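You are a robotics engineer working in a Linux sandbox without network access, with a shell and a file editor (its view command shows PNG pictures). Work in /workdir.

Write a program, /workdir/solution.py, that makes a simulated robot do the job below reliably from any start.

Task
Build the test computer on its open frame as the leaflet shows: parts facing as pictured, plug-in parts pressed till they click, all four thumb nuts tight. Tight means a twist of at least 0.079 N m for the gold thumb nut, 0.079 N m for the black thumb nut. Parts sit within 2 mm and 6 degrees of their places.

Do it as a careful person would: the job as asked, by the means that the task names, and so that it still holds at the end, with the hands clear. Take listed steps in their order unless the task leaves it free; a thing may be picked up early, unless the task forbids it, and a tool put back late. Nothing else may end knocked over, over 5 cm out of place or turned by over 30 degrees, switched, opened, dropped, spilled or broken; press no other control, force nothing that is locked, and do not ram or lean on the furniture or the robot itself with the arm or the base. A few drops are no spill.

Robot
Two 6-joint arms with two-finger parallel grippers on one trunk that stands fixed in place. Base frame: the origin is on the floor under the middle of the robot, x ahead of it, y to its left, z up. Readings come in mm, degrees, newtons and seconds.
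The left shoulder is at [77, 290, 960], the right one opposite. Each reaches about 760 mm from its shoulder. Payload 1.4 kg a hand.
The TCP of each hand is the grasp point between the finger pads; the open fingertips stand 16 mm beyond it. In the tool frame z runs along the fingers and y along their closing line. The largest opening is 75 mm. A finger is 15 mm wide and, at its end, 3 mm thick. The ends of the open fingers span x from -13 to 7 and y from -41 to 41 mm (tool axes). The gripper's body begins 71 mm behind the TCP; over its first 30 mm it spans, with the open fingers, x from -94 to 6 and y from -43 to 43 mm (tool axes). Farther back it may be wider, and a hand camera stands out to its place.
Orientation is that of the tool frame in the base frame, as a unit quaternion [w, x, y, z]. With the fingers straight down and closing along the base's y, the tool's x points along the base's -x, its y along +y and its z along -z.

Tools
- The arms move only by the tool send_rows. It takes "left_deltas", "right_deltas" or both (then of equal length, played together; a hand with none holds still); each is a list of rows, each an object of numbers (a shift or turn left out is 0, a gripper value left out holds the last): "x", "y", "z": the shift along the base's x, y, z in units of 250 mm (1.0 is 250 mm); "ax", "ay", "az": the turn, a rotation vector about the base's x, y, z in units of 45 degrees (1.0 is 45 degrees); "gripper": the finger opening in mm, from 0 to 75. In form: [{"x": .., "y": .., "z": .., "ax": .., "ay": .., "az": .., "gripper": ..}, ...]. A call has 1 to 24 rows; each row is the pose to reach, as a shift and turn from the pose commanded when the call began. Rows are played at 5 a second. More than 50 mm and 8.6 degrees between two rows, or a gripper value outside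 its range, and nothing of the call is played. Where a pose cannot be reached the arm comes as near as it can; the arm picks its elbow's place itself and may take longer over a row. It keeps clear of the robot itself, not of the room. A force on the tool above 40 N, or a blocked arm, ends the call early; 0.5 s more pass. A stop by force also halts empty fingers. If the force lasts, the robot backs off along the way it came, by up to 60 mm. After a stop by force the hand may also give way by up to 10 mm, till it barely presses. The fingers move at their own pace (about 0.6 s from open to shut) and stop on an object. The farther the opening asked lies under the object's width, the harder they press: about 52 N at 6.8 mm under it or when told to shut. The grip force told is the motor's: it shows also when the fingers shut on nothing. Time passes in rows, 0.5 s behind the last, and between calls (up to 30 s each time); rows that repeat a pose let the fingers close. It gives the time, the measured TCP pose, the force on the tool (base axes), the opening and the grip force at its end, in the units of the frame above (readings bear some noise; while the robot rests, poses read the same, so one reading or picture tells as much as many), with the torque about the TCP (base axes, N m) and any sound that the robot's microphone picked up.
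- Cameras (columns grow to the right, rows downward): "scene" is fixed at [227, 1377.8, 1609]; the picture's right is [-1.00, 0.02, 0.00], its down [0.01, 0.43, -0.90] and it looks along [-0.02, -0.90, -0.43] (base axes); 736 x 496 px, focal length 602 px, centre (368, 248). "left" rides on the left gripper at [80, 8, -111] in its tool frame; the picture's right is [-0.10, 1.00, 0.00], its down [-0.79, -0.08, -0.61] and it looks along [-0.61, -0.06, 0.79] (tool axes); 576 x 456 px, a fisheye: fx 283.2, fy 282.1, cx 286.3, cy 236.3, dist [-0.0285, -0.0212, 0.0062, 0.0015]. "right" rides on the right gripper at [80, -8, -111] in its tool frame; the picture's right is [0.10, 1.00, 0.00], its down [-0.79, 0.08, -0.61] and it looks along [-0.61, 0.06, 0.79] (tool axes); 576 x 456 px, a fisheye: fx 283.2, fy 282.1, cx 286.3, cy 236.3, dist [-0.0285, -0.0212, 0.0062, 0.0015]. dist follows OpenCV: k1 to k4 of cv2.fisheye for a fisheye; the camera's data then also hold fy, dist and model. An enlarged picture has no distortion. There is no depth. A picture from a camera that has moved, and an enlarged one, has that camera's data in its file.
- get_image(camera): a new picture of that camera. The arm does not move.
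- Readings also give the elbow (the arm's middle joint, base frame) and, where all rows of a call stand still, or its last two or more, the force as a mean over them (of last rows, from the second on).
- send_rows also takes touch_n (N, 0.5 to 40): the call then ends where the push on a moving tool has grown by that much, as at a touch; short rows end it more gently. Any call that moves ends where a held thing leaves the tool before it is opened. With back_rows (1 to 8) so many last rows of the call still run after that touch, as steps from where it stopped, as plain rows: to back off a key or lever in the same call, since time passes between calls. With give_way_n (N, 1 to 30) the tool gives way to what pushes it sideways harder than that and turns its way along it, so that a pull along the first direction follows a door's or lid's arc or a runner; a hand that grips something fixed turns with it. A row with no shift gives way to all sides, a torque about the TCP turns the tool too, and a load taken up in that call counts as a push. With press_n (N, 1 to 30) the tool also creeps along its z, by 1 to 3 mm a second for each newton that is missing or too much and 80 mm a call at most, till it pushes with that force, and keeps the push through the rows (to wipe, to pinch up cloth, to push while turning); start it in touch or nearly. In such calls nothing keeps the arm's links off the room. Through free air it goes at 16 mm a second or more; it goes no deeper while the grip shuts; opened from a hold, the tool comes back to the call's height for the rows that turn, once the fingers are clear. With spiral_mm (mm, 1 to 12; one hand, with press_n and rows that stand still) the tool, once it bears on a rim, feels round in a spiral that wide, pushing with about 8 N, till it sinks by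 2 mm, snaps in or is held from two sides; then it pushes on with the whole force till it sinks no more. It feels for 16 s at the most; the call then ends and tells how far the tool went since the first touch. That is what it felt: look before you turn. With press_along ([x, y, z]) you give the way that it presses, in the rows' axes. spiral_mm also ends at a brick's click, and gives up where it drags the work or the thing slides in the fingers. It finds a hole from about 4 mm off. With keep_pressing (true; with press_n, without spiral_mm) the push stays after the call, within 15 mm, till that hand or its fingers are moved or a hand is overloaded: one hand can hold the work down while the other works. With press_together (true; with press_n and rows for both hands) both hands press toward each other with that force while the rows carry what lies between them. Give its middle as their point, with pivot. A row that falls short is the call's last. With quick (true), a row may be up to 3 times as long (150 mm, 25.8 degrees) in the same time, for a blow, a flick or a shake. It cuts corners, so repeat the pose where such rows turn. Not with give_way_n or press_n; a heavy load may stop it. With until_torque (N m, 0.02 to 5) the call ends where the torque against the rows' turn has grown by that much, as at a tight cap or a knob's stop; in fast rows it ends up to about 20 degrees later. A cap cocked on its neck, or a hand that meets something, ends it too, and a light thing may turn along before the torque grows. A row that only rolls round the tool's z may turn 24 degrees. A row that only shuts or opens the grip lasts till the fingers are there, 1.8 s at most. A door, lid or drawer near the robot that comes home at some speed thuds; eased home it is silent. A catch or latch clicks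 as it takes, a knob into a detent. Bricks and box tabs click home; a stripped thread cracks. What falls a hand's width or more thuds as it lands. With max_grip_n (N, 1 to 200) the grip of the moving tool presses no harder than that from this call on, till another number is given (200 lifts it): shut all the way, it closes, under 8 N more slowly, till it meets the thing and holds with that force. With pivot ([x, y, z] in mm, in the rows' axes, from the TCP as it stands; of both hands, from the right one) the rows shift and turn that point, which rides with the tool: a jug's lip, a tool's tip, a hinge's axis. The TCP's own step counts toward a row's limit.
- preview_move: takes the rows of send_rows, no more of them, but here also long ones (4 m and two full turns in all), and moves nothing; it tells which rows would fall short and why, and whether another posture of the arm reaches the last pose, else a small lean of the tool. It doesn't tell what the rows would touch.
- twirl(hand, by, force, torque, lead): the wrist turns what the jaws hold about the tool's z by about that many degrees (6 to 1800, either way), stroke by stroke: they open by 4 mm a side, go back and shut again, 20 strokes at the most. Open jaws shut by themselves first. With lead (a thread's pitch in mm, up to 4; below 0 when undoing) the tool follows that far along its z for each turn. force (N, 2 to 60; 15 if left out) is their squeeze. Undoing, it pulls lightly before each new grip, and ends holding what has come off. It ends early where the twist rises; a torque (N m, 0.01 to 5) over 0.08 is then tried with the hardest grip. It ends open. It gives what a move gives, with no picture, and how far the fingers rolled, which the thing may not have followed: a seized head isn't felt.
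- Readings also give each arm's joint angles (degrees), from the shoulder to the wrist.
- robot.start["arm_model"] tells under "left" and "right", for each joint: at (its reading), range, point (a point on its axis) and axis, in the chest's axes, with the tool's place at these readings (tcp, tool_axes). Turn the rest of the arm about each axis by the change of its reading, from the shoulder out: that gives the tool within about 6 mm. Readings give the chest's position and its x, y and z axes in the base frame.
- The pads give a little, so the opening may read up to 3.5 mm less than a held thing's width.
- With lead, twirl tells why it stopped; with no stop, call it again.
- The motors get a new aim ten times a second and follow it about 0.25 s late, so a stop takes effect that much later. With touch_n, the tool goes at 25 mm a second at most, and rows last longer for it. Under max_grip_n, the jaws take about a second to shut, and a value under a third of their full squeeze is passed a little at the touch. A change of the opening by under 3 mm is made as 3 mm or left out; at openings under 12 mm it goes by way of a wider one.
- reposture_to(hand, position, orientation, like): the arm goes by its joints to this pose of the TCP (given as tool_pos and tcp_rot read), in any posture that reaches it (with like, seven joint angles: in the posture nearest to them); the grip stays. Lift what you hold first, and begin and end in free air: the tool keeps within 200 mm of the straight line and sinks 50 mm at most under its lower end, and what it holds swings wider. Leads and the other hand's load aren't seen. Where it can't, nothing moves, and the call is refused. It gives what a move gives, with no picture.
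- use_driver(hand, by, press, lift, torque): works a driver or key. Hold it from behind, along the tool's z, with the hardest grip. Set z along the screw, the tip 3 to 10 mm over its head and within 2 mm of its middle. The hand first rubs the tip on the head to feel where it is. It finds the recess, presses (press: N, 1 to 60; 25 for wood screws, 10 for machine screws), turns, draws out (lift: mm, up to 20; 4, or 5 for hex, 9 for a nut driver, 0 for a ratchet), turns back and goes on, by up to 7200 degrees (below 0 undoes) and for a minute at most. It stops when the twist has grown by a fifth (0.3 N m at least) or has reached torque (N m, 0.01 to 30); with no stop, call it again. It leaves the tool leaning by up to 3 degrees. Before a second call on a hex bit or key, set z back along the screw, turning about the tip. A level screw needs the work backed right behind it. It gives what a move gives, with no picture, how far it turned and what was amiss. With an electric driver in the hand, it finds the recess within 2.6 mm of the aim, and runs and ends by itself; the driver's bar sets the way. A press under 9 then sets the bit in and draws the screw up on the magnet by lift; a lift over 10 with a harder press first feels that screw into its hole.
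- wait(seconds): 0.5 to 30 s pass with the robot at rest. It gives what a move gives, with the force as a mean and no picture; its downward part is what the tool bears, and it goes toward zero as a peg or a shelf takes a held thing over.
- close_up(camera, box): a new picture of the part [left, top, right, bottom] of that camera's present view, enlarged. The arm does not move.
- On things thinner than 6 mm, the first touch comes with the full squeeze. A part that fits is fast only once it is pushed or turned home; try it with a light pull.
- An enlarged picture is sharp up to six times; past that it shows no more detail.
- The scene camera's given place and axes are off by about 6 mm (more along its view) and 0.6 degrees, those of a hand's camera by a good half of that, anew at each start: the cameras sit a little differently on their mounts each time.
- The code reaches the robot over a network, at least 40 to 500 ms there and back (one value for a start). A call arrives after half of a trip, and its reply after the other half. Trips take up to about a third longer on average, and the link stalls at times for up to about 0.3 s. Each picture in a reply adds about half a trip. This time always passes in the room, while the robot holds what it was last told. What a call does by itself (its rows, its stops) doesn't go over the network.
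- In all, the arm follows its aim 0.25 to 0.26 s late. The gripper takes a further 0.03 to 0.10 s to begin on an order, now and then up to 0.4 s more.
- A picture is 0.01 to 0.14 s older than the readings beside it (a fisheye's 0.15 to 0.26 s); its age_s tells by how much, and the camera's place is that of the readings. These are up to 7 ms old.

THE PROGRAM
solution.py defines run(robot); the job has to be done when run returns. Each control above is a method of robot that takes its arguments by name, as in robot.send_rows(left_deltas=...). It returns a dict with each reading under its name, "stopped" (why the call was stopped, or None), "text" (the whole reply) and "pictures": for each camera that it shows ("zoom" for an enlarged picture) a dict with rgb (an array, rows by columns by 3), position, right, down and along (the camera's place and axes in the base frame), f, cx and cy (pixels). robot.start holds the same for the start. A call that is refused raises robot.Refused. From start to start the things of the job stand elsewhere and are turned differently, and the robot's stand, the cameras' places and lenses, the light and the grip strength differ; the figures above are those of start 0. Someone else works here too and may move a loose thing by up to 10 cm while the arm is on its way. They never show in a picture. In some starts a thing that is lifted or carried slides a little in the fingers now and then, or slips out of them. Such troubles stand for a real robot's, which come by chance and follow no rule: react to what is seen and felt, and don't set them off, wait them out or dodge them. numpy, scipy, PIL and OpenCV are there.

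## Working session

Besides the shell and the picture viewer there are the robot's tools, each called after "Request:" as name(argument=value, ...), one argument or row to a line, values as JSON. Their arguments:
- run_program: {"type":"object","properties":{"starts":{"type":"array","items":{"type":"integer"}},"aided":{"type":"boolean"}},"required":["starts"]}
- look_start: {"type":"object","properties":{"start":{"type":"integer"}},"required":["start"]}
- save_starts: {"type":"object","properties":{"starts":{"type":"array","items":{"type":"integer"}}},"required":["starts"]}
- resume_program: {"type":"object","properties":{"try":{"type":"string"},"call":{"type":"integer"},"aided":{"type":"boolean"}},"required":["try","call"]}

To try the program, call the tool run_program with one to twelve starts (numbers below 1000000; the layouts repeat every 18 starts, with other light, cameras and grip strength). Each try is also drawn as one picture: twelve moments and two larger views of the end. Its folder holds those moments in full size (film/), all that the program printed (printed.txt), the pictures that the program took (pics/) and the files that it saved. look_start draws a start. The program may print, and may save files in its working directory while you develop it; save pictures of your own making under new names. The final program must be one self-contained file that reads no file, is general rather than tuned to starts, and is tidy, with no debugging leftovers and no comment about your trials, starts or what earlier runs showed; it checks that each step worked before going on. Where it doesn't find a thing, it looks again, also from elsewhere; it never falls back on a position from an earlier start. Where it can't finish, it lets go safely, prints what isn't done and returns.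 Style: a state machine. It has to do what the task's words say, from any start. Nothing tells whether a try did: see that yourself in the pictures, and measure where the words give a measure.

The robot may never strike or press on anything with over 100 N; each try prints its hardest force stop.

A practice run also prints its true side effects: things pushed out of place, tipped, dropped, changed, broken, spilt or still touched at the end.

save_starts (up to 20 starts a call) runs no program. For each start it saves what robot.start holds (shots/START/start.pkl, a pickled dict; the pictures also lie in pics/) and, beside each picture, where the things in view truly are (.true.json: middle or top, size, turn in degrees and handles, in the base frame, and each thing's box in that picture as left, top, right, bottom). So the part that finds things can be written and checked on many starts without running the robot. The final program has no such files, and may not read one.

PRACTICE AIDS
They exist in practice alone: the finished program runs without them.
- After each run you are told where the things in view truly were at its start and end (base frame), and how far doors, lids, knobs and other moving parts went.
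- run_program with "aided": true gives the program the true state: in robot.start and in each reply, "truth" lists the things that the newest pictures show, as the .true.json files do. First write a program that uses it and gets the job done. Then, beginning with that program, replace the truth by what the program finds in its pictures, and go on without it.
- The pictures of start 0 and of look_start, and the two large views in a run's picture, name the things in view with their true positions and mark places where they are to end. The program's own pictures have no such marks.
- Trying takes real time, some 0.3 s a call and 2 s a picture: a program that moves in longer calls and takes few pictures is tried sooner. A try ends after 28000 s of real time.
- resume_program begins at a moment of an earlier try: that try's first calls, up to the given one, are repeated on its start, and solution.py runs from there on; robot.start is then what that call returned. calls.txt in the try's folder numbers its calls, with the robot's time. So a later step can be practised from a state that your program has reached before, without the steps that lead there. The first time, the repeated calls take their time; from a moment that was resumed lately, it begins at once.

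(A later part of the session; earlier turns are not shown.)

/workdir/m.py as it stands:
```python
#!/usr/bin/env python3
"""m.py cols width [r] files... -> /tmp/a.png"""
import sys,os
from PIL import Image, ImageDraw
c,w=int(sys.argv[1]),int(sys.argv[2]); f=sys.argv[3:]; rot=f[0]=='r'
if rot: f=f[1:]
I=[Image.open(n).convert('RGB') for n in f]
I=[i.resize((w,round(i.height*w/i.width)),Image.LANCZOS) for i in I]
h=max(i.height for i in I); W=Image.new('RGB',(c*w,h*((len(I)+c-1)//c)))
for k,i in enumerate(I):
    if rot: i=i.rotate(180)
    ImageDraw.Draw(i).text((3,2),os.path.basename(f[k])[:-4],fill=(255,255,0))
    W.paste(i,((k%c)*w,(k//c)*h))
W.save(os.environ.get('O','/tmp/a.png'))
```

Request:
run_program(
  starts=[24],
)

```text
start 24: the program ran to its end; ended at 202 s after 129 calls; force stops 0; side effects: none; picture: runs/048_start24/film.png
truly, at the start (base frame, mm): open test frame middle [495.0, 35.0, 756.0], turned -90.0 degrees; bare mainboard middle [515.0, 295.0, 776.0], turned -90.0 degrees; desktop processor middle [360.0, 358.0, 758.0], turned -92.0 degrees; contact frame middle [365.0, 260.0, 759.0], turned -90.0 degrees; gold thumb nut middle [627.0, 28.0, 747.0], turned -25.0 degrees; black thumb nut middle [310.0, -27.0, 747.0], turned -75.0 degrees; purple memory module middle [349.0, -210.0, 760.0], turned -90.0 degrees; gold thumb nut middle [635.0, 197.0, 747.0], turned -111.0 degrees; black thumb nut middle [347.0, 7.0, 747.0], turned -97.0 degrees; purple memory module middle [390.0, -210.0, 760.0], turned -90.0 degrees; chipset heat sink middle [297.0, -230.0, 749.0], turned 53.0 degrees; start button module middle [308.0, -82.0, 748.0], turned 54.0 degrees; plug-in power module middle [370.0, -327.0, 763.0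], turned -90.0 degrees; tower cooler middle [612.0, -171.0, 773.0], turned -138.0 degrees; cooler fan middle [534.0, -427.0, 752.0], turned -5.0 degrees; slim graphics card middle [515.0, -330.0, 783.0], turned -90.0 degrees
truly, at the end (base frame, mm): open test frame middle [495.0, 35.0, 756.0], turned -90.0 degrees; bare mainboard middle [515.0, 295.0, 776.0], turned -90.0 degrees; desktop processor middle [360.0, 358.0, 758.0], turned -92.0 degrees; contact frame middle [365.0, 260.0, 759.0], turned -90.0 degrees; gold thumb nut middle [627.0, 28.0, 747.0], turned -25.0 degrees; black thumb nut middle [310.0, -27.0, 747.0], turned -75.0 degrees; purple memory module middle [349.0, -210.0, 760.0], turned -90.0 degrees; gold thumb nut middle [635.0, 197.0, 747.0], turned -111.0 degrees; black thumb nut middle [347.0, 7.0, 747.0], turned -97.0 degrees; purple memory module middle [390.0, -210.0, 760.0], turned -90.0 degrees; chipset heat sink middle [297.0, -230.0, 749.0], turned 53.0 degrees; start button module middle [308.0, -82.0, 748.0], turned 54.0 degrees; plug-in power module middle [370.0, -327.0, 763.0], turned -90.0 degrees; tower cooler middle [612.0, -171.0, 773.0], turned -138.0 degrees; slim graphics card middle [515.0, -330.0, 783.0], turned -90.0 degrees; test drive middle [495.0, -273.0, 794.0], turned -90.0 degrees
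[58.0, 24.0, 72.0], [59.0, 24.0, 71.0], [59.0, 24.0, 71.0], [60.0, 24.0, 70.0], [61.0, 24.0, 69.0], [62.0, 24.0, 68.0], [60.0, 28.0, 65.0], [59.0, 33.0, 63.0], [58.0, 36.0, 60.0]]
[ 38.04  57.39  36.43  59.74  66.88 -44.09] [-2.1 -1.7 -0.5]
first t 158.9 [ 38.04  56.95  37.44  59.22  66.92 -44.05] aim [ 38.25  57.25  36.6   59.45  66.67 -44.15] [ 1.91  1.49  4.91  0.85 -0.19  0.4 ] 0.86
second t 158.9 [ 38.04  56.93  37.44  59.21  66.92 -44.05] aim [ 38.25  57.25  36.6   59.45  66.67 -44.15] [ 1.76  1.51  4.91  0.84 -0.25  0.34] 0.86
third t 163.2 [ 38.05  56.97  37.33  59.24  66.92 -44.05] aim [ 38.25  57.25  36.6   59.45  66.67 -44.15] [ 1.78  1.47  4.94  0.83 -0.25  0.35] 0.86
up [ 37.87  56.03  21.94  76.38  66.66 -44.2 ] [ 38.06  54.45  23.4   75.42  66.52 -44.38]
new fall [[52.0, 24.0, 85.0], [53.0, 24.0, 85.0], [53.0, 26.0, 83.0], [50.0, 32.0, 79.0], [49.0, 36.0, 76.0], [48.0, 40.0, 74.0], [47.0, 43.0, 71.0], [46.0, 46.0, 69.0], [46.0, 48.0, 67.0], [46.0, 50.0, 65.0], [45.0, 53.0, 64.0], [45.0, 54.0, 62.0]]
[ 35.96  44.13  57.68  60.77  66.89 -44.09] [-1.4 -0.1 -0.1]
first t 175.9 [ 35.89  44.2   57.55  61.07  66.81 -44.35] aim [ 36.25  44.25  55.1   61.45  66.63 -44.16] [10.52  9.19 15.95  1.83 -1.49  0.36] 0.82
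second t 175.9 [ 35.92  44.19  57.03  61.05  66.8  -44.35] aim [ 36.25  44.25  55.1   61.45  66.63 -44.16] [ 0.54  2.13  4.67  0.93 -0.14  0.37] 0.86
third t 180.2 [ 35.94  44.18  56.96  61.04  66.79 -44.35] aim [ 36.25  44.25  55.1   61.45  66.63 -44.16] [ 0.55  2.1   4.64  0.95 -0.13  0.4 ] 0.86
up [ 35.92  51.09  23.52  84.83  66.61 -44.4 ] [ 36.08  51.63  23.4   85.75  66.53 -44.38]
new fall [[55.0, 24.0, 75.0], [56.0, 24.0, 74.0], [57.0, 24.0, 74.0], [57.0, 24.0, 73.0], [58.0, 24.0, 72.0], [59.0, 24.0, 71.0], [59.0, 24.0, 71.0], [60.0, 24.0, 70.0], [61.0, 24.0, 69.0], [62.0, 24.0, 68.0], [60.0, 28.0, 65.0], [59.0, 33.0, 63.0], [58.0, 36.0, 60.0]]
[ 38.03  55.34  39.69  58.26  66.77 -43.92] [-1.5 -1.  -0.4]
first t 193.7 [ 38.    55.35  39.75  58.44  66.82 -44.08] aim [ 38.25  57.25  36.6   59.45  66.67 -44.15] [ 1.82  1.3   4.65  0.87 -0.21  0.38] 0.86
second t 193.7 [ 38.    55.34  39.77  58.42  66.82 -44.09] aim [ 38.25  57.25  36.6   59.45  66.67 -44.15] [ 1.88  1.26  4.58  0.91 -0.17  0.4 ] 0.86
third t 198.4 [ 38.01  55.35  39.75  58.42  66.82 -44.09] aim [ 38.25  57.25  36.6   59.45  66.67 -44.15] [ 1.67  1.29  4.71  0.83 -0.25  0.32] 0.86
up [ 37.93  55.3   21.82  76.24  66.8  -44.21] [ 38.06  54.45  23.4   75.42  66.52 -44.38]
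```

```bash
cd /workdir; cat runs/048*/printed.txt | cut -c1-260
```

```text
old fall [[57.0, 18.0, 88.0], [58.0, 18.0, 88.0], [53.0, 26.0, 83.0], [50.0, 32.0, 79.0], [49.0, 36.0, 76.0], [48.0, 40.0, 74.0], [47.0, 43.0, 71.0], [46.0, 46.0, 69.0], [46.0, 48.0, 67.0], [46.0, 50.0, 65.0], [45.0, 53.0, 64.0], [45.0, 54.0, 62.0]]
[ 36.05  42.91  56.91  60.14  66.87 -44.1 ] [-3.3 -1.4 -1.5]
first t 71.3 [ 36.02  42.92  56.89  60.53  66.88 -44.23] aim [ 36.25  44.25  55.1   61.45  66.63 -44.16] [11.67 10.66 19.62  1.92 -1.69  0.35] 0.81
second t 71.3 [ 36.02  42.99  56.31  60.53  66.88 -44.24] aim [ 36.25  44.25  55.1   61.45  66.63 -44.16] [ 0.05  1.79  3.92  0.74 -0.    0.39] 0.86
third t 75.6 [ 36.05  43.01  56.25  60.54  66.88 -44.23] aim [ 36.25  44.25  55.1   61.45  66.63 -44.16] [-0.07  1.95  3.87  0.7  -0.06  0.36] 0.85
up [ 36.14  55.75  20.03  86.55  66.88 -44.19] [ 36.08  56.73  17.4   87.9   66.54 -44.34]
old fall [[60.0, 18.0, 83.0], [61.0, 18.0, 82.0], [62.0, 18.0, 81.0], [62.0, 18.0, 80.0], [63.0, 18.0, 79.0], [64.0, 18.0, 78.0], [64.0, 18.0, 77.0], [65.0, 18.0, 76.0], [66.0, 18.0, 75.0], [63.0, 22.0, 70.0], [60.0, 28.0, 65.0], [59.0, 33.0, 63.0], [58.0, 36.
[ 37.98  56.51  37.28  59.07  66.67 -44.1 ] [-0.7  0.1  0.3]
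first t 89.2 [ 38.01  56.47  37.42  59.21  66.69 -44.22] aim [ 38.25  57.25  36.6   59.45  66.67 -44.15] [ 1.05  1.6   4.78  0.83 -0.3   0.32] 0.86
second t 89.2 [ 38.01  56.49  37.38  59.23  66.69 -44.22] aim [ 38.25  57.25  36.6   59.45  66.67 -44.15] [ 1.09  1.65  4.78  0.84 -0.29  0.32] 0.86
third t 93.6 [ 38.03  56.46  37.43  59.2   66.69 -44.23] aim [ 38.25  57.25  36.6   59.45  66.67 -44.15] [ 1.33  1.47  4.79  0.87 -0.16  0.42] 0.86
up [ 37.94  59.46  19.73  82.25  66.81 -44.45] [ 38.06  59.55  17.4   83.66  66.53 -44.37]
old fall [[57.0, 18.0, 88.0], [58.0, 18.0, 88.0], [53.0, 26.0, 83.0], [50.0, 32.0, 79.0], [49.0, 36.0, 76.0], [48.0, 40.0, 74.0], [47.0, 43.0, 71.0], [46.0, 46.0, 69.0], [46.0, 48.0, 67.0], [46.0, 50.0, 65.0], [45.0, 53.0, 64.0], [45.0, 54.0, 62.0]]
[ 36.2   42.89  56.79  60.36  66.76 -44.19] [-2.5 -1.3 -1.5]
first t 106.5 [ 36.19  42.91  57.01  60.79  66.8  -44.21] aim [ 36.25  44.25  55.1   61.45  66.63 -44.16] [14.78  6.15 -4.81  0.13  0.48  0.58] 0.21
second t 106.5 [ 36.18  42.92  56.44  60.78  66.79 -44.23] aim [ 36.25  44.25  55.1   61.45  66.63 -44.16] [ 2.06  1.21  4.78  0.77 -0.19  0.22] 0.85
third t 110.7 [ 36.18  42.94  56.39  60.78  66.79 -44.23] aim [ 36.25  44.25  55.1   61.45  66.63 -44.16] [ 1.23  0.45  3.87  0.79 -0.09  0.21] 0.86
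up [ 36.11  55.87  19.46  86.66  66.72 -44.2 ] [ 36.08  56.73  17.4   87.9   66.54 -44.35]
old fall [[60.0, 18.0, 83.0], [61.0, 18.0, 82.0], [62.0, 18.0, 81.0], [62.0, 18.0, 80.0], [63.0, 18.0, 79.0], [64.0, 18.0, 78.0], [64.0, 18.0, 77.0], [65.0, 18.0, 76.0], [66.0, 18.0, 75.0], [63.0, 22.0, 70.0], [60.0, 28.0, 65.0], [59.0, 33.0, 63.0], [58.0, 36.
[ 38.11  55.46  39.5   57.58  66.77 -43.76] [-1.7 -1.7 -0.5]
first t 124.3 [ 38.12  55.05  40.37  57.17  66.86 -43.77] aim [ 38.25  57.25  36.6   59.45  66.67 -44.15] [ 1.74  1.11  4.63  0.79 -0.23  0.38] 0.86
second t 124.3 [ 38.12  55.07  40.34  57.18  66.86 -43.78] aim [ 38.25  57.25  36.6   59.45  66.67 -44.15] [ 1.71  1.06  4.54  0.81 -0.26  0.33] 0.86
third t 128.7 [ 38.13  55.1   40.24  57.2   66.85 -43.78] aim [ 38.25  57.25  36.6   59.45  66.67 -44.15] [ 1.73  1.08  4.55  0.79 -0.27  0.34] 0.85
up [ 37.99  57.87  21.21  81.49  66.68 -44.27] [ 38.06  59.55  17.4   83.66  66.53 -44.37]
new fall [[52.0, 24.0, 85.0], [53.0, 24.0, 85.0], [53.0, 26.0, 83.0], [50.0, 32.0, 79.0], [49.0, 36.0, 76.0], [48.0, 40.0, 74.0], [47.0, 43.0, 71.0], [46.0, 46.0, 69.0], [46.0, 48.0, 67.0], [46.0, 50.0, 65.0], [45.0, 53.0, 64.0], [45.0, 54.0, 62.0]]
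[ 35.99  43.95  56.67  61.05  66.89 -44.28] [-2.6 -1.6 -0.1]
first t 141.3 [ 35.96  43.97  56.63  61.2   66.92 -44.34] aim [ 36.25  44.25  55.1   61.45  66.63 -44.16] [ 7.91  7.3  12.97  1.59 -1.11  0.38] 0.83
second t 141.3 [ 35.97  43.96  56.2   61.1   66.91 -44.35] aim [ 36.25  44.25  55.1   61.45  66.63 -44.16] [ 0.29  1.96  4.04  0.83 -0.1   0.38] 0.86
third t 145.6 [ 35.99  43.96  56.14  61.1   66.9  -44.35] aim [ 36.25  44.25  55.1   61.45  66.63 -44.16] [ 0.36  1.88  4.01  0.83 -0.05  0.38] 0.86
up [ 35.95  52.03  22.64  85.81  66.63 -44.27] [ 36.08  51.63  23.4   85.75  66.53 -44.38]
new fall [[55.0, 24.0, 75.0], [56.0, 24.0, 74.0], [57.0, 24.0, 74.0], [57.0, 24.0, 73.0], [58.0, 24.0, 72.0], [59.0, 24.0, 71.0], [59.0, 24.0, 71.0], [60.0, 24.0, 70.0], [61.0, 24.0, 69.0], [62.0, 24.0, 68.0], [60.0, 28.0, 65.0], [59.0, 33.0, 63.0], [58.0, 36.
[ 38.04  57.39  36.43  59.74  66.88 -44.09] [-2.1 -1.7 -0.5]
first t 158.9 [ 38.04  56.95  37.44  59.22  66.92 -44.05] aim [ 38.25  57.25  36.6   59.45  66.67 -44.15] [ 1.91  1.49  4.91  0.85 -0.19  0.4 ] 0.86
second t 158.9 [ 38.04  56.93  37.44  59.21  66.92 -44.05] aim [ 38.25  57.25  36.6   59.45  66.67 -44.15] [ 1.76  1.51  4.91  0.84 -0.25  0.34] 0.86
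third t 163.2 [ 38.05  56.97  37.33  59.24  66.92 -44.05] aim [ 38.25  57.25  36.6   59.45  66.67 -44.15] [ 1.78  1.47  4.94  0.83 -0.25  0.35] 0.86
up [ 37.87  56.03  21.94  76.38  66.66 -44.2 ] [ 38.06  54.45  23.4   75.42  66.52 -44.38]
new fall [[52.0, 24.0, 85.0], [53.0, 24.0, 85.0], [53.0, 26.0, 83.0], [50.0, 32.0, 79.0], [49.0, 36.0, 76.0], [48.0, 40.0, 74.0], [47.0, 43.0, 71.0], [46.0, 46.0, 69.0], [46.0, 48.0, 67.0], [46.0, 50.0, 65.0], [45.0, 53.0, 64.0], [45.0, 54.0, 62.0]]
[ 35.96  44.13  57.68  60.77  66.89 -44.09] [-1.4 -0.1 -0.1]
first t 175.9 [ 35.89  44.2   57.55  61.07  66.81 -44.35] aim [ 36.25  44.25  55.1   61.45  66.63 -44.16] [10.52  9.19 15.95  1.83 -1.49  0.36] 0.82
second t 175.9 [ 35.92  44.19  57.03  61.05  66.8  -44.35] aim [ 36.25  44.25  55.1   61.45  66.63 -44.16] [ 0.54  2.13  4.67  0.93 -0.14  0.37] 0.86
third t 180.2 [ 35.94  44.18  56.96  61.04  66.79 -44.35] aim [ 36.25  44.25  55.1   61.45  66.63 -44.16] [ 0.55  2.1   4.64  0.95 -0.13  0.4 ] 0.86
up [ 35.92  51.09  23.52  84.83  66.61 -44.4 ] [ 36.08  51.63  23.4   85.75  66.53 -44.38]
new fall [[55.0, 24.0, 75.0], [56.0, 24.0, 74.0], [57.0, 24.0, 74.0], [57.0, 24.0, 73.0], [58.0, 24.0, 72.0], [59.0, 24.0, 71.0], [59.0, 24.0, 71.0], [60.0, 24.0, 70.0], [61.0, 24.0, 69.0], [62.0, 24.0, 68.0], [60.0, 28.0, 65.0], [59.0, 33.0, 63.0], [58.0, 36.
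[ 38.03  55.34  39.69  58.26  66.77 -43.92] [-1.5 -1.  -0.4]
first t 193.7 [ 38.    55.35  39.75  58.44  66.82 -44.08] aim [ 38.25  57.25  36.6   59.45  66.67 -44.15] [ 1.82  1.3   4.65  0.87 -0.21  0.38] 0.86
second t 193.7 [ 38.    55.34  39.77  58.42  66.82 -44.09] aim [ 38.25  57.25  36.6   59.45  66.67 -44.15] [ 1.88  1.26  4.58  0.91 -0.17  0.4 ] 0.86
third t 198.4 [ 38.01  55.35  39.75  58.42  66.82 -44.09] aim [ 38.25  57.25  36.6   59.45  66.67 -44.15] [ 1.67  1.29  4.71  0.83 -0.25  0.32] 0.86
up [ 37.93  55.3   21.82  76.24  66.8  -44.21] [ 38.06  54.45  23.4   75.42  66.52 -44.38]
```

```bash
cd /workdir; ls pics | head -20; grep -l -i leaflet runs/00*/printed.txt 2>/dev/null | head; ls runs | head -14; ls runs/001*/pics | head -30
```

```text
002_start1
003_start0
004_start0
005_start0
006_start0
007_start0
008_start0
009_start0
010_start0
011_start0
012_start15
013_start0
013_start15
014_start10ls: cannot access 'runs/001*/pics': No such file or directory
```

```bash
cd /workdir; ls runs/002*/pics runs/003*/pics runs/004*/pics | head -70 | tr '\n' ' '; ./m.py 6 210 r $(ls runs/003*/pics/*zoom.png runs/004*/pics/*zoom.png 2>/dev/null | head -24)
```

```text
runs/002_start1/pics: 000_left.json 000_left.png 000_right.json 000_right.png 000_scene.json 000_scene.png  runs/003_start0/pics: 000_left.json 000_left.png 000_right.json 000_right.png 000_scene.json 000_scene.png 001_zoom.json 001_zoom.png 002_zoom.json 002_zoom.png 003_zoom.json 003_zoom.png 004_zoom.json 004_zoom.png 005_zoom.json 005_zoom.png 006_zoom.json 006_zoom.png 007_zoom.json 007_zoom.png  runs/004_start0/pics: 000_left.json 000_left.png 000_right.json 000_right.png 000_scene.json 000_scene.png 002_left.json 002_left.png 004_left.json 004_left.png 
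```

View /tmp/a.png

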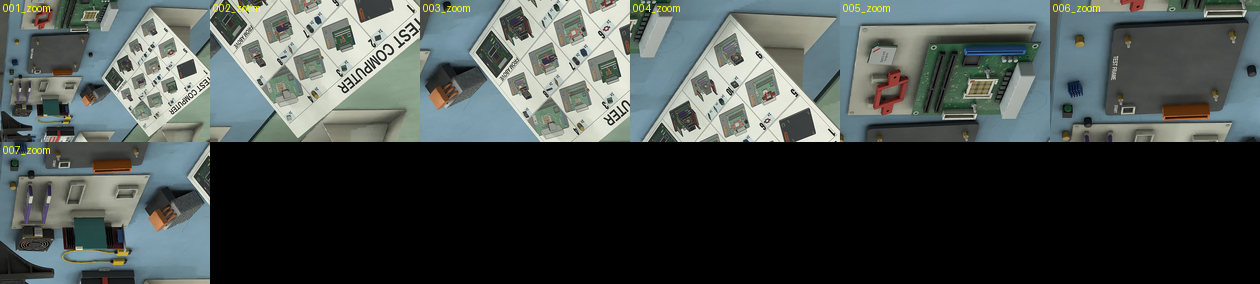

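```bash
cd /workdir && wc -l src/*.py && ls dev
```

```text
   146 src/a_geom.py
    68 src/b_kin.py
   490 src/c_vision.py
   210 src/d_models.py
   103 src/d_parts.py
   178 src/e_world.py
   209 src/f_arm.py
   299 src/g_sight.py
   514 src/h_plan.py
   150 src/h_slide.py
   615 src/i_skills.py
   189 src/j_job.py
  3171 total
base0.py
base1.py
board.pkl
cal1.py
cal2.py
cal_013_start0.pkl
cal_013_start15.pkl
ck.py
ed.py
fake.py
fitmodel.py
go.py
harness.py
kin.py
layouts.py
m_board.py
m_cpu.py
m_finger.py
m_frame.py
m_small.py
m_trayb.py
off.py
raw.py
sim.py
t_bench.py
tools.py
trace.py
trayb.pkl
x1.py
x2.py
x3.py
x4.py
x_push.py
x_push2.py
x_stretch.py
y1.py
y2.py
y3.py
y4.py
y5.py
y6.py
z1.py
z2.py
```

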